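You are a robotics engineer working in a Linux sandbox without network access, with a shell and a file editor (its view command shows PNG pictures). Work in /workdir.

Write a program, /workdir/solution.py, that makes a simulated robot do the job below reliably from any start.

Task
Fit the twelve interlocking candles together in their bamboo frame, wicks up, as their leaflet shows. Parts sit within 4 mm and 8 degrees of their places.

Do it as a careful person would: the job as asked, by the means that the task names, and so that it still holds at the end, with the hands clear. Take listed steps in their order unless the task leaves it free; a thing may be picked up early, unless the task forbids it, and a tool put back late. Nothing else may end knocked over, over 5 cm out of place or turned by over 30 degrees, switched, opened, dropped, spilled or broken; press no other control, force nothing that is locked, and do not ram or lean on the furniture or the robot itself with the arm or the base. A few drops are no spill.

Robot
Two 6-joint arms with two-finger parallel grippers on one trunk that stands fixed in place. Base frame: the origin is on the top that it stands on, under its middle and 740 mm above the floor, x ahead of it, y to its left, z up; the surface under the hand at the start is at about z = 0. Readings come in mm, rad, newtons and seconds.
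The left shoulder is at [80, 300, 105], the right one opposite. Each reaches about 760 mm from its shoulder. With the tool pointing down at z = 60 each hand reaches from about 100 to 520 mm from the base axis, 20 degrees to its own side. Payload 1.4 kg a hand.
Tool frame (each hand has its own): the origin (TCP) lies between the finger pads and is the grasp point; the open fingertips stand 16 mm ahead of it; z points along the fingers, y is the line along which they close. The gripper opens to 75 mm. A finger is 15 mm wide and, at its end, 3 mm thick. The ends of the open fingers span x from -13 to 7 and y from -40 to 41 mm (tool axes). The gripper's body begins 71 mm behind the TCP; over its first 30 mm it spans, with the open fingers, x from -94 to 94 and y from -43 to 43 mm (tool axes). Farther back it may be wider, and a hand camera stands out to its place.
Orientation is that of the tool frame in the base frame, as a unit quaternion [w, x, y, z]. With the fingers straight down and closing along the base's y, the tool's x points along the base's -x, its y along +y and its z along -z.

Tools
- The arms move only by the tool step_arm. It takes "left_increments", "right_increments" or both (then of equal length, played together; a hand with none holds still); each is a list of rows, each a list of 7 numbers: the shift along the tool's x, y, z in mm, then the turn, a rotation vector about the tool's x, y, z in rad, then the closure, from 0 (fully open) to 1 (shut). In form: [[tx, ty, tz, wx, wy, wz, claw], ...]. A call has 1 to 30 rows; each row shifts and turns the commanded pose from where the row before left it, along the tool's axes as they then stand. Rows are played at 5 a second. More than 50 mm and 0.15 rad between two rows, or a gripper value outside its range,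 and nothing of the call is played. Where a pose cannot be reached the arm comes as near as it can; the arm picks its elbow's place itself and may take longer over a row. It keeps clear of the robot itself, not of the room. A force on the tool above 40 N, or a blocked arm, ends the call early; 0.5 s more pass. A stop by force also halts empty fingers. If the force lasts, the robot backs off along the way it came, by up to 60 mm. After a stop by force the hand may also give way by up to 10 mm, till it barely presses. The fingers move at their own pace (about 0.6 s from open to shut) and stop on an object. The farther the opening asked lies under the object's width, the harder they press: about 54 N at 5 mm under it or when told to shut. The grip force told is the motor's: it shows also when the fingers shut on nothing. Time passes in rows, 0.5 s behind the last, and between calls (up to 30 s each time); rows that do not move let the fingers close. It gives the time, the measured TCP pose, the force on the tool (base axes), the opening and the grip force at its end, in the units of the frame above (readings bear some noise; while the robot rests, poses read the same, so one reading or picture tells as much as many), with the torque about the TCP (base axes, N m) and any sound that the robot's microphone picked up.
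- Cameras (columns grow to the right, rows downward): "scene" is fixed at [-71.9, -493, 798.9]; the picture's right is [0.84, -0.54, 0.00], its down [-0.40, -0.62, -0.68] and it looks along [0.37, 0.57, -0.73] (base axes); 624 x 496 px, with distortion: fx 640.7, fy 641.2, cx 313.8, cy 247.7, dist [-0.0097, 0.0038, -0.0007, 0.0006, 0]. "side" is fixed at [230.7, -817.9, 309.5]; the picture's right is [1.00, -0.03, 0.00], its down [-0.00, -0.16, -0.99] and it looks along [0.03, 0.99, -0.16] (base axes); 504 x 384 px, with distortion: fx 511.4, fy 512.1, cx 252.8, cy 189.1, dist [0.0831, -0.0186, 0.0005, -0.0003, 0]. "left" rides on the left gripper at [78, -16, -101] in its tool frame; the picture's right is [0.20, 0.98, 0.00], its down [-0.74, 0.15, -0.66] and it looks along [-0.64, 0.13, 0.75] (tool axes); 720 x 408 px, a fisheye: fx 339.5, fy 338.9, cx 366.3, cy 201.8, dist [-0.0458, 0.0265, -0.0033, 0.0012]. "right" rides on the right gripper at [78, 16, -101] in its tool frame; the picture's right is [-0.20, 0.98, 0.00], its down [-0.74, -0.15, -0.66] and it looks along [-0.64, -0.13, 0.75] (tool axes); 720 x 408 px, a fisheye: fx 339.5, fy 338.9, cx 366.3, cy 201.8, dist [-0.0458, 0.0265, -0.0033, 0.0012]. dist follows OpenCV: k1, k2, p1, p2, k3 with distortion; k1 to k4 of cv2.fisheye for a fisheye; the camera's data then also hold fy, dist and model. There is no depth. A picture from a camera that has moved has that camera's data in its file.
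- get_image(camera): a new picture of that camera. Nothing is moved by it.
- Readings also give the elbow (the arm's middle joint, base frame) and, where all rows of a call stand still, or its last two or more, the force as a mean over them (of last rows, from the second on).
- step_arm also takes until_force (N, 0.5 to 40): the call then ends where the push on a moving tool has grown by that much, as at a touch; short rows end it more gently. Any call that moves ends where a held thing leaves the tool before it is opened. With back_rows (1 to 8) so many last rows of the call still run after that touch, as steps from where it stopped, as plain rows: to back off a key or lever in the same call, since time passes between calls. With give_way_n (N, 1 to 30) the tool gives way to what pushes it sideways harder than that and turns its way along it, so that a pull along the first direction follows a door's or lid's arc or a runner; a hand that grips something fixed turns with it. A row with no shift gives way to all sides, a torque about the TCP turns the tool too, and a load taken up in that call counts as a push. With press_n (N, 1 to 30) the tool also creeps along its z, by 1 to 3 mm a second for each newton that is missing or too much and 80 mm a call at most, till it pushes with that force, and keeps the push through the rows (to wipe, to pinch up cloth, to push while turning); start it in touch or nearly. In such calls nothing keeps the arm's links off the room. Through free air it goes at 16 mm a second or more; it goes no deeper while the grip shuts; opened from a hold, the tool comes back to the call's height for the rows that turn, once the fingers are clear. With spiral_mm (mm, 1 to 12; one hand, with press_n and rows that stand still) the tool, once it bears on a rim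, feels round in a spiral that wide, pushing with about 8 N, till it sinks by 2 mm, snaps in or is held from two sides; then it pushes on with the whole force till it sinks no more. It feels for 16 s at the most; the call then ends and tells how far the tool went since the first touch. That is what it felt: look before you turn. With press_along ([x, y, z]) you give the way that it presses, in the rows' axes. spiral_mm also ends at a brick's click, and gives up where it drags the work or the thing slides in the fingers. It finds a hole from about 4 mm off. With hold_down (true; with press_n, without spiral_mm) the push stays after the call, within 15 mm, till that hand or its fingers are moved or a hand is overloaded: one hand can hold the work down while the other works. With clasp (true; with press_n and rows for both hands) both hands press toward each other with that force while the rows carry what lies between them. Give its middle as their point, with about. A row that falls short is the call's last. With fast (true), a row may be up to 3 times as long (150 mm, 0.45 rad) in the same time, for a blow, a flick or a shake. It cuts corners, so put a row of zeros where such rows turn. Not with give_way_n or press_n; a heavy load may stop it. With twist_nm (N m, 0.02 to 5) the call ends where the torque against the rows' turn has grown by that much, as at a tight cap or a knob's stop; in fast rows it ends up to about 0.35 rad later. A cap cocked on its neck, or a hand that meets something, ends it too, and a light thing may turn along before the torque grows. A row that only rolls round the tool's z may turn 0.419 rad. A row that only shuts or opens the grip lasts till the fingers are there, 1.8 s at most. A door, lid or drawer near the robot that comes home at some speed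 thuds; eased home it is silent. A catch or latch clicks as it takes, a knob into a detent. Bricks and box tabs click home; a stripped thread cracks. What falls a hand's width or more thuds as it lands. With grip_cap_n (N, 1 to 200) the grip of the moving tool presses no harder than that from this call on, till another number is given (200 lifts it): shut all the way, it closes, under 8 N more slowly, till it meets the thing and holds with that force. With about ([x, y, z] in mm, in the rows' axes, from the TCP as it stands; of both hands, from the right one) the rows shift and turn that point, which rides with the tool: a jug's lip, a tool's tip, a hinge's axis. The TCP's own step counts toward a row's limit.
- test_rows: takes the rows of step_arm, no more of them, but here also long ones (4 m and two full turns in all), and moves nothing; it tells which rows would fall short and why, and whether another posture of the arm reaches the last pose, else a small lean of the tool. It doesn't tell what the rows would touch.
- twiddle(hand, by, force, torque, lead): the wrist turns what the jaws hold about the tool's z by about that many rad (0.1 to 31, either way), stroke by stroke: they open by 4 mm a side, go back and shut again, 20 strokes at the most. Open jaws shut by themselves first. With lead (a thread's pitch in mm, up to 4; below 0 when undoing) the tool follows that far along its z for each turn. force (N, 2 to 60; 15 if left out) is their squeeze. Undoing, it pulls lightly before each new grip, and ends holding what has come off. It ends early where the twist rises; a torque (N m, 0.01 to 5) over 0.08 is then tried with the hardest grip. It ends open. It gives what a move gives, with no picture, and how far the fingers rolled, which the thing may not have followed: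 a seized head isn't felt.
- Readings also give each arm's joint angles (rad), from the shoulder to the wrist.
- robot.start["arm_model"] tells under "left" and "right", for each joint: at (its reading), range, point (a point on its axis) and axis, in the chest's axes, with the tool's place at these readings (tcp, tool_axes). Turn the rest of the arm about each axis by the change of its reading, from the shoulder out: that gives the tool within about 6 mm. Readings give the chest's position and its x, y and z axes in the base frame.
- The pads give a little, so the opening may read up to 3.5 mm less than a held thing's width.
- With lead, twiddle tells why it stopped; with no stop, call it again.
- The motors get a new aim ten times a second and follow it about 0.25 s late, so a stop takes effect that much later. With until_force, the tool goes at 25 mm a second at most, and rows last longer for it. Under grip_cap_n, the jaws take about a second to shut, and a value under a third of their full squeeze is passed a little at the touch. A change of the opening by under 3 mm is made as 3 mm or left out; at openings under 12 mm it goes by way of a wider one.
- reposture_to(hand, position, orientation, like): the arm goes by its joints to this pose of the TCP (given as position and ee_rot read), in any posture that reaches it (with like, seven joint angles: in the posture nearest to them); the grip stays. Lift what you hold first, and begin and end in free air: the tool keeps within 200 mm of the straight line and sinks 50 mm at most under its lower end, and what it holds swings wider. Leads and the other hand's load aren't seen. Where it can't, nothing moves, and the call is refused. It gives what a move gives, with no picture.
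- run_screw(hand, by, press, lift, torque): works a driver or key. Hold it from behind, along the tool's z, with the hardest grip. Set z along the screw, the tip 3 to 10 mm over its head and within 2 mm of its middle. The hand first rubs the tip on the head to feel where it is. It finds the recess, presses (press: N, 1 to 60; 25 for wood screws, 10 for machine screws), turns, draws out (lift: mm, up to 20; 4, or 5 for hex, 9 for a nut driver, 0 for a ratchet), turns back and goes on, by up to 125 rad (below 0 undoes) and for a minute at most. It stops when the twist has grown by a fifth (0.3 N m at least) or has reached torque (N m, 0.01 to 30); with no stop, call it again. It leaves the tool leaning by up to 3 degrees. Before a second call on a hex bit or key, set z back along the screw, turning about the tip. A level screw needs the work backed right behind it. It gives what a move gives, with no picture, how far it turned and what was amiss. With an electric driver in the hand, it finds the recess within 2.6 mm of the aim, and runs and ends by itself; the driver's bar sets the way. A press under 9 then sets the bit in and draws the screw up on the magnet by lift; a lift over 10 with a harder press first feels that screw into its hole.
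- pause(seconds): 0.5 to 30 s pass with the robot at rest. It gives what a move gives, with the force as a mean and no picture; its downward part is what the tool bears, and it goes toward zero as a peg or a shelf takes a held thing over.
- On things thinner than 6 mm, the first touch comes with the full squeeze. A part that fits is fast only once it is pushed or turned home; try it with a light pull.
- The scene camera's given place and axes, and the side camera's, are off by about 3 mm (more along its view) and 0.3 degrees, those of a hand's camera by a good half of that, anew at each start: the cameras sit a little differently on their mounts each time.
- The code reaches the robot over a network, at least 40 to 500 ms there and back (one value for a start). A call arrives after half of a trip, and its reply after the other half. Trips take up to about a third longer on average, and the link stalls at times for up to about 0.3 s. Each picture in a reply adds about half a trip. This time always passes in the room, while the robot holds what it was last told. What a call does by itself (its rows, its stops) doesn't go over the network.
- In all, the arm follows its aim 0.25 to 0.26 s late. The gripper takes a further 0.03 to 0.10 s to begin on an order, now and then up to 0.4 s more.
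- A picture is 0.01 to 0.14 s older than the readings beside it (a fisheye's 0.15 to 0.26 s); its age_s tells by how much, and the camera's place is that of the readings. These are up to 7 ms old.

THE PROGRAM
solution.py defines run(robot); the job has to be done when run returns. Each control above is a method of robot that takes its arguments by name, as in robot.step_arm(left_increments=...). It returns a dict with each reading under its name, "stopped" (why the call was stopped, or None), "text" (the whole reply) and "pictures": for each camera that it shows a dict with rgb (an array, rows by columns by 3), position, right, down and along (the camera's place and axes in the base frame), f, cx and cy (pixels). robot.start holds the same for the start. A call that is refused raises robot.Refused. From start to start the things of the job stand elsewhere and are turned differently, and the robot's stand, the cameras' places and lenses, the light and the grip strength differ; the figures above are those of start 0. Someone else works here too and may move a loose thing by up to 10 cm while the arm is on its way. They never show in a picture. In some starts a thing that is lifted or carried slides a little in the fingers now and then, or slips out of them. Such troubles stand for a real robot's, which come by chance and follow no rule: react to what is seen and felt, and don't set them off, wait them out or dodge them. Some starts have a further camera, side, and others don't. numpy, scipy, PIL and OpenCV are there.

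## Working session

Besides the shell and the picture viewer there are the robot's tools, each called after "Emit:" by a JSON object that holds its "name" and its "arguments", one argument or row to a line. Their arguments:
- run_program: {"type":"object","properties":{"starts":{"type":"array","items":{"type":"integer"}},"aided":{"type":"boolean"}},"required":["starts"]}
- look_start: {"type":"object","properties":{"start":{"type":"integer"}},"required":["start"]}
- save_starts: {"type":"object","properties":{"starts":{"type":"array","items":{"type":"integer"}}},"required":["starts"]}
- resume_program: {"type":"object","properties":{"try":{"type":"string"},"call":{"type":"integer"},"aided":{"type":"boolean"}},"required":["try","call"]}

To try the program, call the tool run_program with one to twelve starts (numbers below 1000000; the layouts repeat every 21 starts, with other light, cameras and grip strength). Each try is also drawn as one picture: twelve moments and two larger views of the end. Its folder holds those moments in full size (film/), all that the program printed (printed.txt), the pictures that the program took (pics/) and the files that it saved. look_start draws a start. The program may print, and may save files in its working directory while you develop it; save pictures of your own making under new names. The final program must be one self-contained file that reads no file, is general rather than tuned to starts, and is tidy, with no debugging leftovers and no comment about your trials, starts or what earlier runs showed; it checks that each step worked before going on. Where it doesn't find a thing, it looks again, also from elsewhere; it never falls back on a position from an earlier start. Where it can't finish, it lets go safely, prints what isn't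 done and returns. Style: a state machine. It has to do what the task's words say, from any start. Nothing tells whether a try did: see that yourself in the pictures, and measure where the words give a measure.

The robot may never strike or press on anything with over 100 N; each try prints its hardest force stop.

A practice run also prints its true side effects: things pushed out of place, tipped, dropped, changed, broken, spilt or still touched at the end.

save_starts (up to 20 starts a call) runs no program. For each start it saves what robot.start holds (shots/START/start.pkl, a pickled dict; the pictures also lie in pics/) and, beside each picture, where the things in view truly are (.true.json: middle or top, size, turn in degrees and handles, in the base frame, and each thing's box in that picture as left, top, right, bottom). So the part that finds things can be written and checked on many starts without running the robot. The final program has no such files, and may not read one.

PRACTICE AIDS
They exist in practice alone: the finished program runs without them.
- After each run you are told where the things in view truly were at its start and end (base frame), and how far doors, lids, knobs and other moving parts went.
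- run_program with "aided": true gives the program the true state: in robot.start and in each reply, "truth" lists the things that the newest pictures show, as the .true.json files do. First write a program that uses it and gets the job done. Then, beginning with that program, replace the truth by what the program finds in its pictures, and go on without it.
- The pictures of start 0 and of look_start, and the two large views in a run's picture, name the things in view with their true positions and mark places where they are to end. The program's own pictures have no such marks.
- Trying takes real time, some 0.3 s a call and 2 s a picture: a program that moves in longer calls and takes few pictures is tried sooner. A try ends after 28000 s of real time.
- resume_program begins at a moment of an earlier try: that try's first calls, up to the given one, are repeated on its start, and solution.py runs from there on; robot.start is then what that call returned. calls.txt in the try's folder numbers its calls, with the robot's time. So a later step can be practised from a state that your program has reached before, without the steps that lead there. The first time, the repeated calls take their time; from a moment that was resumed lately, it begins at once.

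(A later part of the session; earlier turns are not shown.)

```bash
cd /workdir && cat src/a_head.py src/b_parts.py src/c_view.py
```

```text
"""Fits twelve interlocking candles into their bamboo frame, in the leaflet's order.

Lengths are in mm and angles in rad. A pose is a 4 x 4 matrix. The joints' readings are only
good to some degrees, so every fine move is steered by fitting the known outlines of the
frame and the candles to the pictures of the hand cameras.
"""
import collections
import contextlib
import copy
import functools
import itertools
import math

import cv2
import numpy as np
from scipy import ndimage
from scipy.linalg import block_diag

DEG = math.pi / 180
UP = np.array([0.0, 0.0, 1.0])


# ---------------------------------------------------------------- poses

def rotation(vector):
    return cv2.Rodrigues(np.asarray(vector, float))[0]


def rotation_vector(matrix):
    skew = np.array([matrix[2, 1] - matrix[1, 2], matrix[0, 2] - matrix[2, 0], matrix[1, 0] - matrix[0, 1]]) / 2
    sine, cosine = np.linalg.norm(skew), (np.trace(matrix) - 1) / 2
    if cosine < -0.99:
        return cv2.Rodrigues(np.ascontiguousarray(matrix))[0].ravel()
    return skew * (math.atan2(sine, cosine) / sine if sine > 1e-9 else 1.0)


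def pose(position=(0, 0, 0), axes=None):
    result = np.eye(4)
    result[:3, 3] = position
    if axes is not None:
        u, _, vt = np.linalg.svd(axes)
        result[:3, :3] = u @ vt
    return result


def turn(axis, angle):
    result = np.eye(4)
    result[:3, :3] = rotation(np.eye(3)["xyz".index(axis)] * angle)
    return result


def flat_pose(x, y, yaw, z=0.0):
    return pose((x, y, z)) @ turn("z", yaw)


def inverse(p):
    result = np.eye(4)
    result[:3, :3] = p[:3, :3].T
    result[:3, 3] = -p[:3, :3].T @ p[:3, 3]
    return result


def apply(p, points):
    return np.asarray(points, float) @ p[:3, :3].T + p[:3, 3]


def nudged(p, step):
    """The pose shifted by step[:3] and turned about its own origin by step[3:], both in base axes."""
    result = p.copy()
    result[:3, :3] = rotation(step[3:]) @ p[:3, :3]
    result[:3, 3] += step[:3]
    return result


def difference(to, start):
    """The step that nudges start onto to."""
    return np.r_[to[:3, 3] - start[:3, 3], rotation_vector(to[:3, :3] @ start[:3, :3].T)]


def raised(p, height):
    return pose((0, 0, height)) @ p


def yaw_of(p):
    return math.atan2(p[1, 0] - p[0, 1], p[0, 0] + p[1, 1])


def tilt_of(p):
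    return math.acos(np.clip(p[2, 2], -1, 1))


def wrap(angle):
    return (angle + math.pi) % (2 * math.pi) - math.pi


def unit(vectors):
    return vectors / (np.linalg.norm(vectors, axis=-1, keepdims=True) + 1e-12)


# ---------------------------------------------------------------- the parts

PITCH, HALF, HEIGHT = 36.0, 17.43, 33.6
KNOB_AT, KNOB_RADIUS, KNOB_NECK = 23.57, 4.32, 3.0
SOCKET_AT, SOCKET_RADIUS, SOCKET_MOUTH = 12.42, 5.42, 4.1
FRAME_OUTER, FRAME_INNER, FRAME_HEIGHT, FRAME_FLOOR = (84.2, 66.3), (72.62, 54.56), 25.5, 14.0

# The leaflet's picture from above, row by row, which is also the order of its steps. The sides are
# right, up, left, down: a knob (+1), a socket (-1) or flat (0), and its place along x or y.
CANDLES = {
    "yellow": ((+1, -1.8), (0, 0.0), (0, 0.0), (+1, 0.0)),
    "white": ((+1, -1.8), (0, 0.0), (-1, -1.8), (-1, -1.8)),
    "grey": ((-1, 1.8), (0, 0.0), (-1, -1.8), (+1, 1.8)),
    "purple": ((0, 0.0), (0, 0.0), (+1, 1.8), (+1, 1.8)),
    "teal": ((-1, 0.0), (-1, 0.0), (0, 0.0), (-1, 1.8)),
    "pink": ((-1, 1.8), (+1, -1.8), (+1, 0.0), (+1, 1.8)),
    "green": ((+1, -1.8), (-1, 1.8), (+1, 1.8), (+1, -1.8)),
    "orange": ((0, 0.0), (-1, 1.8), (-1, -1.8), (-1, 0.0)),
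    "blue": ((+1, -1.8), (+1, 1.8), (0, 0.0), (0, 0.0)),
    "brown": ((-1, 1.8), (-1, 1.8), (-1, -1.8), (0, 0.0)),
    "red": ((+1, 0.0), (-1, -1.8), (+1, 1.8), (0, 0.0)),
    "black": ((0, 0.0), (+1, 0.0), (-1, 0.0), (0, 0.0)),
}
ORDER = list(CANDLES)


def slot(name):
    """A candle's place in the frame's own axes."""
    row, column = divmod(ORDER.index(name), 4)
    return pose(((column - 1.5) * PITCH, (1 - row) * PITCH, FRAME_FLOOR))


def about_middle(p, turned):
    """A candle's pose after it is turned about its middle, in its own axes."""
    return p @ pose(HEIGHT / 2 * UP) @ turned @ pose(-HEIGHT / 2 * UP)


# The turns that take a block onto itself, and turns that with these come within some degrees of every other.
BLOCK_TURNS = [face @ turn("z", quarter * math.pi / 2) for quarter in range(4) for face in
               [*(turn("x", side * math.pi / 2) for side in range(4)), turn("y", math.pi / 2), turn("y", -math.pi / 2)]]
BLOCK_TUMBLES = [pose(axes=rotation(np.array([x, y, 0]) * DEG)) @ turn("z", spin * DEG)
                 for x in range(-44, 45, 11) for y in range(-44, 45, 11) if math.hypot(x, y) < 48 for spin in range(0, 90, 10)]


def line_points(a, b, spacing):
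    """Points along a straight edge, kept off its ends, and the edge's direction at each."""
    a, b = np.array(a, float), np.array(b, float)
    length = np.linalg.norm(b - a)
    margin = min(0.9, length / 2) / length
    share = np.linspace(margin, 1 - margin, max(1, int(length / spacing)))
    return a + share[:, None] * (b - a), np.tile((b - a) / length, (len(share), 1))


class Shape:
    """A solid in its own axes: points on its edges, and a test of what lies inside it."""

    def __init__(self, edges):
        self.points, self.tangents = (np.vstack(part) for part in zip(*edges))
        self.top = self.points[self.points[:, 2] > self.points[:, 2].max() - 0.01]

    def edge_points(self, eye):
        return self.points, self.tangents

    def hides(self, eye, points):
        """Which points lie behind this solid, seen from the eye (all in its own axes)."""
        rays = eye - points
        length = np.linalg.norm(rays, axis=1)
        rays = rays / length[:, None]
        with np.errstate(divide="ignore", invalid="ignore"):
            first, second = (self.box[0] - points) / rays, (self.box[1] - points) / rays
        enter = np.maximum(np.nanmax(np.minimum(first, second), axis=1), 0.0)
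        leave = np.minimum(np.nanmin(np.maximum(first, second), axis=1), length)
        near = np.flatnonzero(leave > enter)
        hidden = np.zeros(len(points), bool)
        if len(near):
            along = enter[near, None] + (leave - enter)[near, None] * np.linspace(0, 1, self.probes)
            hidden[near] = (self.distance(points[near, None] + along[..., None] * rays[near, None]) < -0.15).any(axis=1)
        return hidden


class CandleShape(Shape):
    probes, radius = 24, 34.0

    def __init__(self, sides):
        self.sides, self.knobs = sides, []
        flat, outline = [], []
        for index, (kind, offset) in enumerate(sides):
            axes = rotation(UP * index * math.pi / 2)[:2, :2]
            along = offset if index in (0, 3) else -offset
            corners = [(HALF, -HALF), (HALF, HALF)]
            if kind:
                at, radius, neck = (KNOB_AT, KNOB_RADIUS, KNOB_NECK) if kind > 0 else (SOCKET_AT, SOCKET_RADIUS, SOCKET_MOUTH)
                span = math.pi - math.asin(neck / radius)
                angle = np.linspace(-span, span, 19)
                arc = np.c_[at + kind * radius * np.cos(angle), along + radius * np.sin(angle)]
                flat.append((arc[1:-1] @ axes.T, np.c_[-kind * np.sin(angle), np.cos(angle)][1:-1] @ axes.T))
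                corners[1:1] = [(HALF, along - neck), (HALF, along + neck)]
                outline.append(np.vstack([corners[:2], arc, corners[2:3]]) @ axes.T)
                if kind > 0:
                    self.knobs.append(axes @ (at, along))
            else:
                outline.append(np.array(corners[:1]) @ axes.T)
            flat += [line_points(axes @ a, axes @ b, 1.5) for a, b in zip(corners[::2], corners[1::2])]
        self.outline = np.vstack(outline)
        self.rim, self.rim_tangents = (np.vstack(part) for part in zip(*flat))
        edges = [(np.c_[self.rim, np.full(len(self.rim), z)], np.c_[self.rim_tangents, np.zeros(len(self.rim))])
                 for z in (HEIGHT, 0.0)]
        edges += [line_points((x, y, 0), (x, y, HEIGHT), 2.5) for x in (-HALF, HALF) for y in (-HALF, HALF)]
        super().__init__(edges)
        self.box = np.array([np.r_[self.outline.min(axis=0), 0.0], np.r_[self.outline.max(axis=0), HEIGHT]])
        face = np.array([(x, y, HEIGHT) for x in (-14, -9, -4, 4, 9, 14) for y in (-14, -9, -4, 4, 9, 14)])
        self.swatches = np.vstack([apply(about_middle(np.eye(4), turned), face + UP * (HALF - HEIGHT / 2) * (abs(turned[2, 2]) < 0.5))
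                                   for turned in BLOCK_TURNS[:6]])
        self.swatch_normals = np.repeat([turned[:3, 2] for turned in BLOCK_TURNS[:6]], len(face), axis=0)
        inside = np.zeros((801, 801), np.uint8)
        cv2.fillPoly(inside, [np.round((self.outline + 40) * 160).astype(np.int32)], 1, shift=4)
        self.field = np.float32((ndimage.distance_transform_edt(1 - inside) - ndimage.distance_transform_edt(inside)) / 10 + 0.05)

    def edge_points(self, eye):
        """The fixed edges, and the lines along which the eye's rays graze the knobs."""
        edges = [(self.points, self.tangents)]
        for centre in self.knobs:
            way = eye[:2] - centre
            if np.linalg.norm(way) > 2 * KNOB_RADIUS:
                for sign in (-1, 1):
                    angle = math.atan2(way[1], way[0]) + sign * math.acos(KNOB_RADIUS / np.linalg.norm(way))
                    out = np.array([math.cos(angle), math.sin(angle)])
                    if out @ unit(centre) > -0.55:
                        x, y = centre + KNOB_RADIUS * out
                        edges.append(line_points((x, y, 0), (x, y, HEIGHT), 2.5))
        return tuple(np.vstack(part) for part in zip(*edges))

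    def distance(self, points):
        """Roughly how far the points lie outside the candle; below zero inside."""
        flat = np.clip(points[..., :2], -40, 40)
        cell = np.round((flat + 40) * 10).astype(int)
        beside = self.field[cell[..., 1], cell[..., 0]] + np.linalg.norm(points[..., :2] - flat, axis=-1)
        return np.maximum(beside, np.abs(points[..., 2] - HEIGHT / 2) - HEIGHT / 2)


class FrameShape(Shape):
    probes, radius = 40, 109.0

    def __init__(self):
        edges = []
        for (x, y), low in ((FRAME_OUTER, 0.0), (FRAME_INNER, FRAME_FLOOR)):
            corners = [(x, -y), (x, y), (-x, y), (-x, -y)]
            for a, b in zip(corners, corners[1:] + corners[:1]):
                edges += [line_points((*a, z), (*b, z), 2.2) for z in (FRAME_HEIGHT, low)]
                edges.append(line_points((*a, low), (*a, FRAME_HEIGHT), 3.0))
        super().__init__(edges)
        self.box = np.array([(-FRAME_OUTER[0], -FRAME_OUTER[1], 0.0), (*FRAME_OUTER, FRAME_HEIGHT)])
        self.swatches = np.array([(x, y, FRAME_HEIGHT) for x in np.linspace(-78, 78, 12) for y in (-60, 60)])
        self.swatch_normals = np.tile(UP, (len(self.swatches), 1))

    def distance(self, points):
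        flat, z = np.abs(points[..., :2]), points[..., 2]
        outside = np.maximum((flat - FRAME_OUTER).max(axis=-1), np.abs(z - FRAME_HEIGHT / 2) - FRAME_HEIGHT / 2)
        return np.maximum(outside, np.minimum((FRAME_INNER - flat).min(axis=-1), z - FRAME_FLOOR))


# A finger's cross-sections in the tool's axes: z, the x of its back edge, and its thickness.
FINGER_FRONT, FINGER_TIP = 6.7, 15.6
FINGER = ((FINGER_TIP, -5.0, 2.7), (-11.5, -28.0, 7.5), (-32.0, -48.0, 16.0), (-52.7, -94.0, 24.7), (-70.0, -94.0, 24.7))


class FingersShape(Shape):
    """Both fingers at one opening, as far as their outline shows in the hand's own camera."""
    radius = 0.0

    def __init__(self, opening):
        edges = []
        for sign in (-1, 1):
            outer = [(FINGER_FRONT, sign * (opening / 2 + thickness), z) for z, _, thickness in FINGER[:4]]
            pad = [(x, sign * opening / 2, z) for z, x, _ in FINGER[:2]]
            lines = [*zip(outer, outer[1:]), pad, (pad[0], (FINGER_FRONT, *pad[0][1:]))]
            edges += [line_points(a, b, 1.5) for a, b in lines]
        super().__init__(edges)
        self.box = np.zeros((2, 3))


class Body:
    """A part, and where it is believed to be in the base frame (None while it is not found).

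    told_from is the distance from which it was last told from the other parts and from its other turns.
    A tumbled candle may lie in any way; the others stand upright."""

    def __init__(self, name, shape, where=None):
        self.name, self.shape, self.pose = name, shape, where
        self.told_from, self.tumbled = math.inf, False

    def at(self, where):
        return Body(self.name, self.shape, where)

    def middle(self):
        return apply(self.pose, (0, 0, self.shape.box[1, 2] / 2))

    def distance(self, points):
        return self.shape.distance(apply(inverse(self.pose), points))

    def hides(self, eye, points):
        """Which points lie behind this body, seen from the eye."""
        way, rays = self.middle() - eye, unit(points - eye)
        if not len(points) or np.linalg.norm(way - (rays @ way)[:, None] * rays, axis=1).min() > self.shape.radius:
            return np.zeros(len(points), bool)
        into = inverse(self.pose)
        return self.shape.hides(apply(into, eye), apply(into, points))


# ---------------------------------------------------------------- pictures and edge fits

TINT_AXES = np.array([[1 / 3, 1, -0.5], [1 / 3, -1, -0.5], [1 / 3, 0, 1]], np.float32)
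CELL = 4.0
TABLE_XS, TABLE_YS = np.arange(-60.0, 760, CELL), np.arange(-520.0, 600, CELL)


def level_grid(xs, ys, z):
    return np.stack(np.broadcast_arrays(np.asarray(xs, float)[:, None], np.asarray(ys, float), z), -1)


def sample(image, pixels):
    """The image's values at these pixels (an array of any shape by 2)."""
    flat = pixels.reshape(-1, 2).astype(np.float32)
    count = len(flat)
    flat = np.vstack([flat, np.zeros((-count % 512 or 512, 2), np.float32)]).reshape(-1, 512, 2)
    values = cv2.remap(image, flat, None, cv2.INTER_LINEAR, borderMode=cv2.BORDER_REPLICATE)
    return values.reshape(-1, *image.shape[2:])[:count].reshape(pixels.shape[:-1] + image.shape[2:])


class View:
    """One picture with its camera."""

    def __init__(self, picture):
        self.image = picture["rgb"].astype(np.float32)
        self.pose = pose(picture["position"], np.array([picture["right"], picture["down"], picture["along"]], float).T)
        self.focal = np.array([picture["f"], picture.get("fy", picture["f"])], float)
        self.centre = np.array([picture["cx"], picture["cy"]], float)
        self.fisheye = picture.get("model") == "fisheye"
        self.dist = np.array(picture.get("dist", [0.0] * 5), float)
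        self.plan_key = self.plan = None
        self.usable = np.zeros(self.image.shape[:2], np.uint8)
        self.usable[3:-3, 3:-3] = 1
        if self.fisheye:
            rows, columns = np.indices(self.usable.shape)
            self.usable[np.hypot(columns - self.centre[0], rows - self.centre[1]) > 1.02 * self.focal[0]] = 0

    @property
    def eye(self):
        return self.pose[:3, 3]

    def shrunk(self, scale):
        """The same view with the picture's size scaled down by this factor."""
        small, scale = copy.copy(self), min(scale, 1.0)
        vars(small).pop("response", None)
        small.image = cv2.resize(self.image, None, fx=scale, fy=scale, interpolation=cv2.INTER_AREA)
        small.usable = cv2.resize(self.usable, small.image.shape[1::-1], interpolation=cv2.INTER_NEAREST)
        small.focal, small.centre = self.focal * scale, (self.centre + 0.5) * scale - 0.5
        return small

    def pixels_of(self, local):
        """Pixels of points given in the camera's own axes."""
        x, y, z = local[..., 0], local[..., 1], local[..., 2]
        k = self.dist
        if self.fisheye:
            radius = np.hypot(x, y) + 1e-9
            angle = np.minimum(np.arctan2(radius, z), 1.5)
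            a2 = angle * angle
            gain = angle * (1 + a2 * (k[0] + a2 * (k[1] + a2 * (k[2] + a2 * k[3])))) / radius
            return np.stack([x * gain, y * gain], -1) * self.focal + self.centre
        z = np.maximum(z, 0.5 * np.hypot(x, y) + 1e-9)
        x, y = x / z, y / z
        r2 = x * x + y * y
        gain = 1 + r2 * (k[0] + r2 * (k[1] + r2 * k[4]))
        return np.stack([x * gain + 2 * k[2] * x * y + k[3] * (r2 + 2 * x * x),
                         y * gain + 2 * k[3] * x * y + k[2] * (r2 + 2 * y * y)], -1) * self.focal + self.centre

    def project(self, points):
        return self.pixels_of((points - self.eye) @ self.pose[:3, :3])

    def rays(self, pixels):
        matrix = np.array([[self.focal[0], 0, self.centre[0]], [0, self.focal[1], self.centre[1]], [0, 0, 1]])
        undistort = cv2.fisheye.undistortPoints if self.fisheye else cv2.undistortPoints
        flat = undistort(np.asarray(pixels, float).reshape(-1, 1, 2), matrix, self.dist).reshape(-1, 2)
        return unit(np.c_[flat, np.ones(len(flat))] @ self.pose[:3, :3].T)

    def on_level(self, pixels, z):
        """Where the pixels' rays meet the level plane at this height."""
        rays = self.rays(pixels)
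        return self.eye + rays * ((z - self.eye[2]) / np.minimum(rays[:, 2:], -1e-3))

    def mask_gripper(self, opening):
        """Leaves out what the hand's own gripper covers. The camera's pose has to be in the tool's axes."""
        pieces = [[(x, y, z) for x in np.linspace(-94, FINGER_FRONT, 5) for y in np.linspace(-1, 1, 9) * (opening / 2 + 25)
                   for z in (-66, -90)]]
        for sign in (-1, 1):
            rings = [[(x, sign * (opening / 2 + y), z) for x in (back, FINGER_FRONT) for y in (0, thickness)]
                     for z, back, thickness in FINGER]
            pieces += [a + b for a, b in zip(rings, rings[1:])]
        covered = np.zeros_like(self.usable)
        for piece in pieces:
            cv2.fillConvexPoly(covered, cv2.convexHull(self.project(np.array(piece)).astype(np.int32)), 1)
        self.usable[cv2.dilate(covered, np.ones((9, 9), np.uint8)) > 0] = 0

    def shows(self, pixels):
        """Which pixels lie in the picture, clear of the camera's own gripper."""
        column = np.clip(np.round(pixels[..., 0]), 0, self.usable.shape[1] - 1).astype(int)
        row = np.clip(np.round(pixels[..., 1]), 0, self.usable.shape[0] - 1).astype(int)
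        return self.usable[row, column] > 0

    def tint(self):
        """Each pixel's colour against the table's: brightness, red over green, blue over both (all as logarithms)."""
        tint = np.log(cv2.GaussianBlur(self.image, (0, 0), 1.2) + 10) @ TINT_AXES
        pixels = self.project(level_grid(np.arange(80, 500, 6), np.arange(-120, 420, 6), 0.0))
        seen = sample(tint, pixels)[self.shows(pixels)]
        table = np.array([5.0, -0.07, -0.14], np.float32)
        for width in (0.1, 0.07, 0.05, 0.04, 0.04):
            weight = np.exp(-0.5 * (((seen - table) / (0.45, width, 1.5 * width)) ** 2).sum(axis=1))
            table = (weight @ seen + table) / (weight.sum() + 1)
        return tint - table.astype(np.float32)

    def from_above(self, level):
        """The tints over the table's cells at this height, and which of the cells show well."""
        key = (level, self.pose.tobytes())
        if self.plan_key != key:
            pixels = self.project(level_grid(TABLE_XS, TABLE_YS, level))
            near = np.hypot(TABLE_XS[:, None] - self.eye[0], TABLE_YS - self.eye[1]) < 60 + 1.5 * self.eye[2]
            self.plan_key, self.plan = key, (sample(self.tint, pixels), self.shows(pixels) & near)
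        return self.plan

    def response(self):
        """For each of eight directions, how well each pixel passes for an edge across it: about -0.3 to 0.7."""
        soft = cv2.GaussianBlur(self.image, (0, 0), 1.3)
        across, down = cv2.Sobel(soft, -1, 1, 0) / 8, cv2.Sobel(soft, -1, 0, 1) / 8
        xx, xy, yy = (np.einsum("rck,rck->rc", a, b) for a, b in ((across, across), (across, down), (down, down)))
        maps = []
        for angle in np.arange(8) * math.pi / 8:
            c, s = math.cos(angle), math.sin(angle)
            power = np.maximum(c * c * xx + 2 * c * s * xy + s * s * yy, 0)
            size = np.sqrt(power)
            maps.append((size / (size + 5) * (power / (xx + yy + 1e-6)) ** 2 - 0.25) * self.usable)
        return np.array(maps, np.float16)


def visible_edges(view, body, others):
    """The body's edge points (own axes) that the view shows, with their tangents."""
    points, tangents = body.shape.edge_points(apply(inverse(body.pose), view.eye))
    world = apply(body.pose, points)
    ahead = unit(world - view.eye)
    keep = view.shows(view.project(world)) & (np.linalg.norm(np.cross(ahead, tangents @ body.pose[:3, :3].T), axis=1) > 0.25)
    for other in [body] + [b for b in others if b is not body]:
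        keep[keep] = ~other.hides(view.eye, world[keep])
    return points[keep], tangents[keep]


def image_edges(view, body, points, tangents):
    """Pixels of edge points, the edge's normal there, and how far a shift of the point moves it along that normal."""
    world = apply(body.pose, points)
    pixels = view.project(world)
    slopes = (view.project(world[:, None] + 0.05 * np.eye(3)) - pixels[:, None]) / 0.05
    along = unit(np.einsum("nk,nkd->nd", tangents @ body.pose[:3, :3].T, slopes))
    normals = np.c_[along[:, 1], -along[:, 0]]
    return world, pixels, normals, np.einsum("nkd,nd->nk", slopes, normals)


def find_edges(view, pixels, normals, reach):
    """Looks along each normal for the likeliest colour step. Gives its offset in pixels and its strength, 0 to 1."""
    steps = np.arange(-reach - 3, reach + 3.01, 0.5)
    sideways = np.c_[-normals[:, 1], normals[:, 0]]
    line = pixels[:, None] + steps[:, None] * normals[:, None]
    profile = sum(sample(view.image, line + shift * sideways[:, None]) for shift in (-1.0, 0.0, 1.0)) / 3
    slope = np.linalg.norm(ndimage.gaussian_filter1d(profile, 1.3, axis=1, order=1), axis=2) * 2
    before, middle, after = slope[:, :-2], slope[:, 1:-1], slope[:, 2:]
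    offsets = steps[1:-1] + 0.25 * (before - after) / np.minimum(before - 2 * middle + after, -1e-6)
    strength = middle ** 2 / (middle ** 2 + 6.0 ** 2)
    peak = (middle >= before) & (middle > after) & (np.abs(offsets) <= reach)
    merit = np.where(peak, strength * middle ** 0.25 * np.exp(-0.5 * np.minimum((offsets / (0.6 * reach)) ** 2, 50)), 0.0)
    best = merit.argmax(axis=1)[:, None]
    pick = lambda values: np.take_along_axis(values, best, axis=1)[:, 0]
    found = pick(merit) > 0
    return np.where(found, pick(offsets), 0.0), np.where(found, pick(strength), 0.0)


def spread(shift, tilt, yaw=None, rise=None):
    """The covariance of a pose that may be off by so much: along x, y, z and about x, y, z."""
    return np.diag([shift, shift, shift if rise is None else rise, tilt, tilt, tilt if yaw is None else yaw]) ** 2


def standing(shift, yaw):
    return spread(shift, 0.0, yaw, 0.0)


FIXED = np.zeros((6, 6))
FINE, MIDDLING, WIDE = (3, 2, 2, 1.5, 1.5), (5, 4, 3, 2, 1.5), (12, 12, 8, 8, 6, 4, 3, 2, 1.5, 1.5)


class Fit:
    """Moves bodies and the camera until the bodies' edges lie on the picture's.

    The priors are the poses expected of the bodies and, last, of the camera, and the covariance is theirs.
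    Afterwards support[name] is the share of a body's visible edge points that lie on an edge and count[name]
    their number; pull and stiffness tell what the picture adds to the priors.
    """

    def __init__(self, view, bodies, covariance, priors=None, others=(), reaches=FINE):
        self.view, self.bodies = view, bodies
        movers = bodies + [view]
        priors = priors or [mover.pose for mover in movers]
        identity = np.eye(len(covariance))
        for index, reach in enumerate(reaches):
            if index in (0, len(reaches) - 2):
                edges = [visible_edges(view, body, bodies + list(others)) for body in bodies]
            jacobian, offsets, strength, owner = self.measure(edges, reach)
            to_priors = np.concatenate([difference(prior, mover.pose) for prior, mover in zip(priors, movers)])
            misfit = offsets
            for cut in (1.5 * reach, reach, 0.6 * reach):
                weighted = jacobian.T * (strength * np.maximum(1 - (misfit / cut) ** 2, 0) ** 2 / (0.4 * reach) ** 2)
                normal = weighted @ jacobian
                step = np.linalg.solve(identity + covariance @ normal, to_priors + covariance @ (weighted @ offsets))
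                misfit = offsets - jacobian @ step
            for mover, part in zip(movers, step.reshape(-1, 6)):
                mover.pose = nudged(mover.pose, part)
        self.pull = weighted @ misfit
        self.stiffness = np.linalg.solve(identity + normal @ covariance, normal)
        on_edge = (np.abs(misfit) < 0.7) * np.minimum(2 * strength, 1)
        self.count = {body.name: int((owner == i).sum()) for i, body in enumerate(bodies)}
        self.support = {body.name: float(on_edge[owner == i].sum() / max(self.count[body.name], 1)) for i, body in enumerate(bodies)}

    def measure(self, edges, reach):
        view, parts = self.view, []
        for index, (body, (points, tangents)) in enumerate(zip(self.bodies, edges)):
            world, pixels, normals, slopes = image_edges(view, body, points, tangents)
            jacobian = np.zeros((len(points), 6 * len(self.bodies) + 6))
            jacobian[:, 6 * index:6 * index + 6] = np.c_[slopes, np.cross(world - body.pose[:3, 3], slopes)]
            jacobian[:, -6:] = -np.c_[slopes, np.cross(world - view.eye, slopes)]
            parts.append((jacobian, pixels, normals, np.full(len(points), index)))
        jacobian, pixels, normals, owner = (np.concatenate(part) for part in zip(*parts))
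        if not len(owner):
            return jacobian, np.zeros(0), np.zeros(0), owner
        return (jacobian, *find_edges(view, pixels, normals, reach), owner)
```

```bash
cd /workdir && cat src/d_arm.py src/e_find.py
```

```text
# ---------------------------------------------------------------- the arms

JOINTS = [0, 1, 3, 4, 5, 6]
UPRIGHT = np.array([0.0, 0.4, 1.3, math.pi - 1.7, math.pi / 2, 0.0])
TOOL_DOWN = turn("y", math.pi)
FULL_OPENING = 75.0


def hinge(point, axis, angle):
    result = np.eye(4)
    i, j = (axis + 1) % 3, (axis + 2) % 3
    result[i, i] = result[j, j] = math.cos(angle)
    result[j, i] = math.sin(angle)
    result[i, j] = -result[j, i]
    result[:3, 3] = point - result[:3, :3] @ point
    return result


def ball_chain(a, b, count, radius):
    return np.c_[np.linspace(a, b, count), np.full(count, radius)]


def moved_balls(p, balls):
    return np.c_[apply(p, balls[:, :3]), balls[:, 3]]


@functools.lru_cache(maxsize=None)
def hand_balls(side, opening):
    """Balls (x, y, z, radius) that cover the hand, in the tool's axes."""
    camera = -17 if side == "left" else 17
    chains = [ball_chain((-44, 0, -190), (-44, 0, -110), 4, 36), ball_chain((0, camera / 3, -118), (60, camera, -115), 4, 10),
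              [(86, camera, -111, 20)], *(ball_chain((-78, y, -86), (-10, y, -86), 3, 20) for y in (-30, 0, 30))]
    for z in (*np.linspace(FINGER_TIP, -11.5, 10), -22, -32, -42, -52.7, -70):
        back, thickness = (np.interp(-z, [-section[0] for section in FINGER], [section[i] for section in FINGER]) for i in (1, 2))
        for y in (opening / 2, opening / 2 + thickness):
            chains += [ball_chain((back, sign * y, z), (FINGER_FRONT, sign * y, z), 2 + int(-back / 30), 0) for sign in (-1, 1)]
    return np.vstack(chains)


class Linkage:
    """An arm's ideal geometry, told from the posture UPRIGHT, in which the tool points straight down."""
    AXES = (2, 1, 1, 1, 0, 2)

    def __init__(self, start, side):
        model = start["arm_model"][side]
        moved = pose(start["chest position"], np.array(start["chest axes"], float).T)
        self.limits = np.array(model["range"], float)[JOINTS]
        points, self.signs = [], np.zeros(6)
        for i, joint in enumerate(JOINTS):
            point, axis = np.array(model["point"][joint], float), unit(np.array(model["axis"][joint], float))
            points.append(apply(moved, point))
            self.signs[i] = np.sign((moved[:3, :3] @ axis)[self.AXES[i]])
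            moved = moved @ pose(point, rotation(axis * (UPRIGHT[i] - model["at"][joint]))) @ pose(-point)
        self.points = np.array(points)
        self.points[:, 1] = self.points[0, 1]
        self.points[4:] = (self.points[5, 0], self.points[0, 1], self.points[4, 2])
        self.tool = pose(apply(moved, model["tcp"])) @ TOOL_DOWN
        self.base = self.points[0]
        shoulder, elbow, pitch, wrist = self.points[1:5]
        self.balls = [(1, ball_chain(shoulder, elbow, 7, 42)), (2, ball_chain(elbow + (10, 0, 60), pitch, 7, 40)),
                      (3, ball_chain(wrist + (45, 0, 0), wrist + (78, 0, 0), 2, 42))]

    def links(self, angles):
        """How each link has moved from where it is in the posture UPRIGHT."""
        result, moved = [], np.eye(4)
        for point, axis, angle in zip(self.points, self.AXES, self.signs * (angles - UPRIGHT)):
            moved = moved @ hinge(point, axis, angle)
            result.append(moved)
        return result

    def clipped(self, angles):
        return np.clip(angles, self.limits[:, 0] + 0.004, self.limits[:, 1] - 0.004)

    def forward(self, angles):
        return self.links(angles)[-1] @ self.tool

    def solve(self, tool):
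        """The joint angles for a pose of the tool, whatever the joints' limits; None if it is too far."""
        moved = tool @ inverse(self.tool)
        shoulder, elbow, pitch, wrist = self.points[1:5]
        way = apply(moved, wrist) - self.base
        swing = math.atan2(way[1], way[0])
        moved = hinge(self.base, 2, -swing) @ moved
        lean, side = math.atan2(moved[0, 2], moved[2, 2]), -math.asin(np.clip(moved[1, 2], -1, 1))
        roll = math.atan2(moved[1, 0], moved[1, 1])
        plane = lambda vector: complex(vector[2], vector[0])
        upper, fore = plane(elbow - shoulder), plane(pitch - elbow)
        span = plane(apply(moved, wrist) - shoulder) - plane(wrist - pitch) * np.exp(1j * lean)
        cosine = (abs(span) ** 2 - abs(upper) ** 2 - abs(fore) ** 2) / (2 * abs(upper) * abs(fore))
        if abs(cosine) > 1:
            return None
        bend = math.acos(cosine) - np.angle(fore / upper)
        lift = np.angle(span / (upper + fore * np.exp(1j * bend)))
        return UPRIGHT + self.signs * np.array([swing, lift, bend, lean - lift - bend, side, roll])

    def twists(self, angles, point):
        """How a pose at this point is nudged by a turn of each joint (6 by 6)."""
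        columns = []
        for moved, origin, axis, sign in zip(self.links(angles), self.points, self.AXES, self.signs):
            direction = moved[:3, axis] * sign
            columns.append(np.r_[np.cross(direction, point - apply(moved, origin)), direction])
        return np.array(columns).T


class Stopped(Exception):
    """A move ended early."""


class Arm:
    """One arm, driven by its true joint angles as far as they are known.

    errors holds what the readings miss: six joint offsets, and the shift and the tilt of the arm's foot.
    play is what the last picture showed beyond that. lens is the camera's pose in the tool's axes.
    """
    ERROR_SPREAD = np.r_[np.array([1.2, 1.5, 1.5, 3.0, 3.0, 2.0]) * DEG, 10.0, 10.0, 3.0, 1.0 * DEG, 1.0 * DEG]
    PLAY_SPREAD = np.array([0.2, 0.15, 0.15, 0.2, 0.3, 0.3]) * DEG
    RUN_UP = np.array([0.014, 0.014, 0.024, -0.024, 0.024, 0.03])

    def __init__(self, robot, side):
        self.robot, self.side = robot, side
        self.linkage = Linkage(robot.start, side)
        self.errors, self.play = np.zeros(len(self.ERROR_SPREAD)), np.zeros(6)
        self.read(robot.start)
        self.command, self.closure = self.measured.copy(), 1 - self.width / FULL_OPENING
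        self.lens, self.lag, self.lag_doubt = None, np.zeros(6), 3.0

    def read(self, reply):
        w, *vector = unit(np.array(reply[self.side + "_ee_rot"], float))
        size = np.linalg.norm(vector)
        self.reading = pose(reply[self.side + "_position"], rotation(np.array(vector) / size * 2 * math.atan2(size, w)))
        self.measured = self.linkage.solve(self.reading)
        self.width = float(reply[self.side + "_width"])
        self.force = np.array(reply[self.side + "_ft_force"], float)

    def foot(self):
        """Takes the ideal arm to where it truly stands."""
        base = self.linkage.base
        return pose(base + self.errors[6:9], rotation(np.r_[self.errors[9:11], 0.0])) @ pose(-base)

    def foot_place(self):
        return self.linkage.base[:2] + self.errors[6:8]

    def angles(self):
        return self.measured + self.errors[:6] + self.play

    def tool(self, angles=None):
        return self.foot() @ self.linkage.forward(self.angles() if angles is None else angles)

    def error_slopes(self, angles):
        """How the camera's pose is nudged by each of the errors."""
        eye = (self.tool(angles) @ self.lens)[:3, 3]
        tilts = [np.r_[np.cross(axis, eye - self.linkage.base), axis] for axis in np.eye(3)[:2]]
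        return np.c_[self.linkage.twists(angles, apply(inverse(self.foot()), eye)), np.eye(6)[:, :3], np.array(tilts).T]

    def view_of(self, picture):
        view = View(picture)
        view.pose = self.lens
        view.mask_gripper(self.width)
        view.pose = self.tool() @ self.lens
        return view

    def balls(self, angles, opening):
        """Balls that cover the arm and its hand."""
        links = self.linkage.links(angles)
        parts = [moved_balls(links[link], balls) for link, balls in self.linkage.balls]
        parts.append(moved_balls(links[-1] @ self.linkage.tool, hand_balls(self.side, round(opening))))
        return moved_balls(self.foot(), np.vstack(parts))

    def calibrate(self, picture):
        """Finds the camera's place on the hand from where the open fingers lie in its picture."""
        view = View(picture)
        view.pose = inverse(self.reading) @ view.pose
        fingers = Body("fingers", FingersShape(self.width), np.eye(4))
        fit = Fit(view, [fingers], block_diag(FIXED, spread(2.0, 0.0)), reaches=WIDE)
        self.lens = view.pose
        return fit.support["fingers"] > 0.6

    def slack(self, angles):
        """How far the joint that is nearest to its end still is from it."""
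        read = angles - self.errors[:6]
        return min((read - self.linkage.limits[:, 0]).min(), (self.linkage.limits[:, 1] - read).min())

    def crowds_foot(self, tool, opening):
        """Whether the robot, which goes by its readings, may find the hand too near to this arm's foot."""
        read = self.linkage.forward(self.solve(tool) - self.errors[:6])
        balls = moved_balls(read, hand_balls(self.side, round(opening)))
        low = balls[balls[:, 2] - balls[:, 3] < 65]
        return bool((np.linalg.norm(low[:, :2] - self.linkage.base[:2], axis=1) - low[:, 3] < 88).any())

    def solve(self, tool, margin=0.03):
        """True joint angles for a pose of the tool, or None if the joints don't allow it."""
        angles = self.linkage.solve(inverse(self.foot()) @ tool)
        return angles if angles is not None and self.slack(angles) >= margin else None

    def solve_leaning(self, tool, margin=0.03):
        """Like solve, but leans the tool outward as far as the wrist needs it."""
        way = tool[:3, 3] - self.linkage.base
        axis = unit(np.array([way[1], -way[0], 0.0]))
        for lean in np.arange(0, 46, 1.5) * DEG:
            angles = self.solve(nudged(tool, np.r_[0, 0, 0, axis * lean]), margin)
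            if angles is not None:
                return angles
        return None

    def reach(self, tool):
        """Like solve_leaning, but raises Stopped if the pose is out of reach."""
        angles = self.solve_leaning(tool, 0.01)
        if angles is None:
            raise Stopped("out of reach")
        return angles

    def play_rows(self, commands, opening=None):
        """Plays one row for each set of commanded joint angles; raises Stopped if that ends early."""
        if opening is not None:
            self.closure = float(np.clip(1 - opening / FULL_OPENING, 0, 1))
        for first in range(0, len(commands), 30):
            rows, before = [], self.linkage.forward(self.command)
            for self.command in commands[first:first + 30]:
                after = self.linkage.forward(self.command)
                step = inverse(before) @ after
                rows.append([*map(float, step[:3, 3]), *map(float, rotation_vector(step[:3, :3])), self.closure])
                before = after
            try:
                reply = self.robot.step_arm(**{self.side + "_increments": rows})
                self.read(reply)
                trouble = reply["stopped"] or next((key for key in reply if "out of reach" in key), None)
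            except self.robot.Refused as refusal:
                trouble = f"refused: {refusal}"
            if trouble:
                self.command = self.measured.copy()
                raise Stopped(trouble)

    def rows_through(self, commands, pace):
        """Cuts the way through these commanded joint angles into rows of at most pace mm."""
        rows, before = [], self.command
        for after in commands:
            after, count = self.linkage.clipped(after), 1
            while True:
                part = np.linspace(before, after, count + 1)
                poses = [self.linkage.forward(angles) for angles in part]
                steps = np.array([difference(b, a) for a, b in zip(poses, poses[1:])])
                excess = max(np.linalg.norm(steps[:, :3], axis=1).max() / pace, np.linalg.norm(steps[:, 3:], axis=1).max() / 0.14)
                if excess <= 1:
                    break
                count = max(count + 1, int(count * excess))
            rows += list(part[1:])
            before = after
        return rows

    def command_for(self, angles):
        """The joint angles to command for the arm to come to these true ones."""
        read = angles - self.errors[:6] - self.play
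        command = self.linkage.solve(nudged(self.linkage.forward(read), self.lag))
        return read if command is None else command

    def move(self, way, opening=None):
        """Goes through these true joint angles."""
        self.play_rows(self.rows_through([self.command_for(angles) for angles in way], 45.0), opening)

    def settle(self, way, opening=None):
        """Goes through these true joint angles and comes to rest at the last, as exactly as the arm can.

        Friction makes the joints trail. On average they trail by the same if they arrive from the same side, here
        the one from which they go on when the tool then sinks. Each arrival tells more about that lag."""
        aim, before = self.command_for(way[-1]), self.measured
        rows = self.rows_through([self.command_for(angles) for angles in way[:-1]] + [aim - self.RUN_UP], 45.0)
        self.play_rows(rows + [self.linkage.clipped(aim - share * self.RUN_UP) for share in (1, 0.6, 0.3, 0)], opening)
        self.lag_doubt += 0.1 + min(4 * np.abs(self.measured - before).max(), 3.0)
        gain = self.lag_doubt / (self.lag_doubt + 1)
        self.lag = self.lag + gain * (difference(self.linkage.forward(self.command), self.reading) - self.lag)
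        self.lag_doubt *= 1 - gain

    def glide(self, tool, heights):
        """Takes the tool straight up or down through these heights over a pose. Gives how far above the last it ends."""
        self.play_rows(self.rows_through([self.command_for(self.reach(raised(tool, height))) for height in heights], 40.0))
        return self.tool()[2, 3] - tool[2, 3] - heights[-1]

    def set_opening(self, opening):
        self.play_rows([self.command], opening)


# ---------------------------------------------------------------- finding parts in a picture

# Each part's colour against the table's, as View.tint tells it.
COLOURS = {
    "yellow": (-0.2, 0.27, -0.78), "white": (0.22, 0.08, 0.03), "grey": (-0.38, 0.01, 0.15), "purple": (-0.15, 0.28, 0.22),
    "teal": (-0.25, -0.44, 0.37), "pink": (0.0, 0.36, -0.02), "green": (-0.5, -0.07, -0.33), "orange": (-0.3, 0.53, -0.66),
    "blue": (-0.35, -0.16, 0.56), "brown": (-0.64, 0.32, -0.26), "red": (-0.55, 0.75, -0.32), "black": (-0.92, 0.08, 0.08),
    "frame": (-0.33, 0.31, -0.46),
}
SHADE = np.array([-1.0, 0.05, -0.2], np.float32)
BLOCK = CandleShape([(0, 0.0)] * 4)


class Match(collections.namedtuple("Match", "body support count")):
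    """A body fitted to a picture, the share of its visible edge points that lie on an edge there, and their number."""

    @property
    def evidence(self):
        return self.count * (self.support - 0.45)


NO_MATCH = Match(None, 0.0, 1000)


def best_match(matches):
    return max([NO_MATCH, *matches], key=lambda match: match.evidence)


def likeness(tint, name, shade=0.0):
    """How well these colours pass for the part's, 0 to 1. They may be darker by the shade, and glare pales them."""
    colour = np.array(COLOURS[name], np.float32)
    off, depth = tint - colour, np.linalg.norm(colour[1:])
    off = off - np.clip(-off[..., :1], 0.0, shade) * SHADE * (1, *[min(1.0, 1.1 + colour[0])] * 2)
    along = off[..., 1:] @ colour[1:] / depth
    across = (off[..., 1] * colour[2] - off[..., 2] * colour[1]) / depth
    return np.exp(-0.5 * ((off[..., 0] / 0.33) ** 2 + (along / (0.03 + 0.26 * depth)) ** 2 + (across / (0.04 + 0.09 * depth)) ** 2))


def is_table(tint):
    return (np.abs(tint[..., 0] + 0.15) < 0.65) & (np.abs(tint[..., 1] + 0.015) < 0.06) & (np.abs(tint[..., 2] + 0.02) < 0.14)


def in_sight(view, points, bodies):
    """Which points the view shows, with none of the bodies in front of them."""
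    keep = view.shows(view.project(points))
    for body in bodies:
        keep[keep] = ~body.hides(view.eye, points[keep])
    return keep


def colour_match(view, body, others=()):
    """How well what shows of the body's upper faces has its colour, 0 to 1; undecided if too little of them shows."""
    points = apply(body.pose, body.shape.swatches[body.shape.swatch_normals @ body.pose[2, :3] > 0.55])
    points = points[in_sight(view, points, [body, *others])]
    if len(points) < 5:
        return 0.11
    return float(np.percentile(likeness(sample(view.tint, view.project(points)), body.name, 0.6), 65))


def shows_whole(view, body, others=()):
    """Whether enough of the body shows to tell it from others, and its turn: of a candle, the whole top."""
    return in_sight(view, apply(body.pose, body.shape.top), others).mean() > (0.5 if body.name == "frame" else 0.94)


def slide(view, body, radius, others=(), plane=np.eye(3)[:2]):
    """How well the body's edges match the picture at best when it is shifted in a plane within the radius, and the body there."""
    points, tangents = visible_edges(view, body, others)
    if len(points) < 30:
        return 0.0, None
    stride = 1.7 * np.linalg.norm(body.middle() - view.eye) / view.focal[0]
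    span = np.arange(-round(radius / stride), round(radius / stride) + 1) * stride
    shifts = level_grid(span, span, 0.0).reshape(-1, 3)[:, :2] @ plane
    shifts = shifts[np.linalg.norm(shifts, axis=1) <= radius + stride / 2]
    rows, columns = view.usable.shape
    thin = 1 + len(points) // 200
    world, pixels, normals, _ = image_edges(view, body, points[::thin], tangents[::thin])
    slopes = view.project(world[:, None] + np.eye(3)) - pixels[:, None]
    moved = (pixels[:, None] + 0.5 + shifts @ slopes).astype(np.int32)
    direction = np.round(np.arctan2(normals[:, 1], normals[:, 0]) * 8 / math.pi).astype(np.int32) % 8
    cells = (direction[:, None] * rows + np.clip(moved[..., 1], 0, rows - 1)) * columns + np.clip(moved[..., 0], 0, columns - 1)
    scores = thin * view.response.ravel()[cells].sum(axis=0, dtype=np.float32)
    return scores.max(), body.at(pose(shifts[scores.argmax()]) @ body.pose)


def search(view, body, yaws, radius, others=()):
    """The body turned by one of the yaws and shifted within the radius, so that its edges match the picture best."""
    slides = [slide(view, body.at(nudged(body.pose, (0, 0, 0, 0, 0, yaw))), radius, others) for yaw in yaws]
    return max([(0.0, None), *slides], key=lambda option: option[0])[1]


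def fitted(view, body, covariance, others=(), prior=None, reaches=MIDDLING):
    """The match of the body alone, from near where it is."""
    found = body.at(body.pose)
    fit = Fit(view, [found], block_diag(covariance, FIXED), [body.pose if prior is None else prior, view.pose], others, reaches)
    return Match(found, fit.support[body.name], fit.count[body.name])


def confirm(view, body, others=(), loose=1.0, least=0.1):
    """The match of a body that rests near where it is, if it has at least so much of its colour."""
    match = body and fitted(view, body, spread(4.0, 1.5 * DEG * loose, 5 * DEG, 4.0 * loose), others)
    return match if match and colour_match(view, match.body, others) > least else NO_MATCH


def track(view, body, others=(), loose=1.0):
    """The match of the body near its expected pose."""
    best = NO_MATCH
    for radius in (0.0, 9.0 * min(loose, 2.0)):
        start = search(view, body, np.array([-5, 0, 5]) * DEG, radius, others) if radius else body
        match = confirm(view, start, others, loose, 0.003)
        if match.support > max(best.support + 0.03, 0.7 - 0.15 * min(match.count / 150, 1)) and match.count >= 60:
            best = match
        if best.support > 0.8:
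            break
    return best


def colour_spots(view, name, apart=True):
    """Places where the picture has a big enough patch of the part's colour, best first; if apart, with table round it."""
    size, level = (21, FRAME_HEIGHT) if name == "frame" else (7, HEIGHT)
    tint, shown = view.from_above(level)
    like = likeness(tint, name) * shown
    share = cv2.blur(like, (size, size))
    merit = np.where(share > 0.22, 2 + share - cv2.blur(like, (3 * size, 3 * size)), 0.0)
    if apart:
        bare = cv2.blur(np.float32(is_table(tint) & shown), (3 * size + 2, 3 * size + 2))
        merit = np.where(bare > 0.18, merit + 0.5 * bare * (merit > 0), 0.0)
    spots = []
    while len(spots) < 3 and merit.max() > 0:
        i, j = np.unravel_index(merit.argmax(), merit.shape)
        spots.append(np.array([TABLE_XS[i], TABLE_YS[j], level]))
        merit[np.hypot(TABLE_XS[:, None] - TABLE_XS[i], TABLE_YS - TABLE_YS[j]) < 6 * size] = 0
    return spots


def best_turn(view, body, others=(), loose=1.0):
    """The best match among the body's quarter turns on the spot."""
    angles, radius = ([0], 8.0) if body.name == "frame" else ([0, 90, 180, 270], 3.0)
    matches = [confirm(view, search(view, body, (angle + np.array([-4, 0, 4])) * DEG, radius, others), others, loose) for angle in angles]
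    return best_match(match for match in matches if match.count >= 100)


def detect(view, body, spot, others=(), loose=1.0):
    """The match of the body standing upright near the spot, turned in any way."""
    yaws, radius = (np.arange(0, 180, 4), 55.0) if body.name == "frame" else (np.arange(0, 360, 7.5), 18.0)
    rough = search(view, body.at(flat_pose(*spot[:2], 0.0)), yaws * DEG, radius, others)
    return best_turn(view, rough, others, loose) if rough else NO_MATCH


def wick_sign(view, candle, height, others):
    """+1 if something small stands out at this height on the candle's axis, -1 if not, 0 if that place doesn't show."""
    centre = apply(candle.pose, [height * UP])
    if not in_sight(view, centre + level_grid((-2, 2), (-2, 2), 0.0).reshape(-1, 3), [candle, *others]).all():
        return 0.0
    pixels = level_grid(*[np.arange(-6, 6.1, 0.5)] * 2, 0.0)[..., :2] * view.focal / np.linalg.norm(centre - view.eye)
    patch = np.log(sample(view.image, view.project(centre) + pixels).mean(axis=-1) + 10).astype(np.float32)
    specks = [np.abs(cv2.morphologyEx(patch, kind, np.ones((7, 7)))) for kind in (cv2.MORPH_TOPHAT, cv2.MORPH_BLACKHAT)]
    return float(np.clip(np.max(specks, axis=0)[7:18, 7:18].max() / 0.06 - 2, -1, 1))


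def best_face(view, candle, others):
    """The best match among the 24 ways in which the candle can fill the block that it does now."""
    options = [(-math.inf, NO_MATCH)]
    for turned in BLOCK_TURNS:
        match = fitted(view, candle.at(about_middle(candle.pose, turned)), spread(2.0, 4 * DEG), others)
        wick = wick_sign(view, match.body, HEIGHT + 2.5, others) - wick_sign(view, match.body, -2.5, others)
        options.append((match.evidence + 8 * wick, match))
    return max(options, key=lambda option: option[0])[1]


def detect_tumbled(view, candle, middle, others):
    """The match of the candle lying in any way with its middle near this one. First a plain block is looked for."""
    small, block = view.shrunk(np.linalg.norm(middle - view.eye) / view.focal[0]), Body(candle.name, BLOCK)
    near = [other for other in others if other.distance(middle) < 70]
    slides = [slide(small, block.at(about_middle(pose(middle - HEIGHT / 2 * UP), turned)), 24.0, near) for turned in BLOCK_TUMBLES]
    matches = []
    for _, rough in sorted((option for option in slides if option[1]), key=lambda option: -option[0]):
        if len(matches) < 12 and all(other.distance(rough.middle()) > 6 for other in near) and colour_match(view, rough, near) > 0.05:
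            matches.append(fitted(view, rough, spread(6.0, 6 * DEG), near, reaches=WIDE))
    block = best_match(matches).body
    match = best_face(view, candle.at(block.pose), near) if block else NO_MATCH
    return match if match.body and colour_match(view, match.body, near) > 0.12 else NO_MATCH


def grain_side(view, frame):
    """Above zero if the dark streak in the frame's floor lies on the side of its +y, below zero if on the other."""
    floor = apply(frame.pose, level_grid(np.arange(-55, 56), (-26, -17, -9, 9, 17, 26), FRAME_FLOOR))
    pixels = view.project(floor)
    tint = sample(view.tint, pixels)
    rows = (view.shows(pixels) & (likeness(tint, "frame") > 0.1)).all(axis=1)
    return float((tint[rows, :, 0] @ (-1, 2, -1, 1, -2, 1)).sum() / np.linalg.norm(frame.middle() - view.eye))


def find_held(view, candle, tool, hold):
    """The pose in the tool's axes of the candle between the fingers, which may have slid from this hold; or None."""
    axes, hold = block_diag(tool[:3, :3], tool[:3, :3]), between_pads(hold)
    covariance = axes @ np.diag([1.2, 0.3, 1.2, 0.25 * DEG, 0.7 * DEG, 0.25 * DEG]) ** 2 @ axes.T
    matches = [fitted(view, candle.at(tool @ hold), covariance)]
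    for swing in np.arange(-24, 25, 3) * DEG if matches[0].support < 0.72 else ():
        rough = slide(view, candle.at(tool @ pose(10 * UP) @ turn("y", swing) @ pose(-10 * UP) @ hold), 12.0, plane=tool[:3, 0:3:2].T)[1]
        matches += [fitted(view, rough, covariance)] if rough else []
    best = best_match(matches)
    if matches[0].support > 0.5 and best.evidence < matches[0].evidence + 8:
        return inverse(tool) @ matches[0].body.pose
    return inverse(tool) @ best.body.pose if best.support > 0.62 else None


def between_pads(hold):
    """The nearest pose, in the tool's axes, that a candle can have when the pads press on two of its sides."""
    across = np.abs(hold[1, :3]).argmax()
    axes = hold[:3, :3].copy()
    axes[1, :] = axes[:, across] = 0.0
    axes[1, across] = np.sign(hold[1, across])
    result = pose(hold[:3, 3], axes)
    result[1, 3] -= apply(result, (0, 0, HEIGHT / 2))[1]
    return result
```

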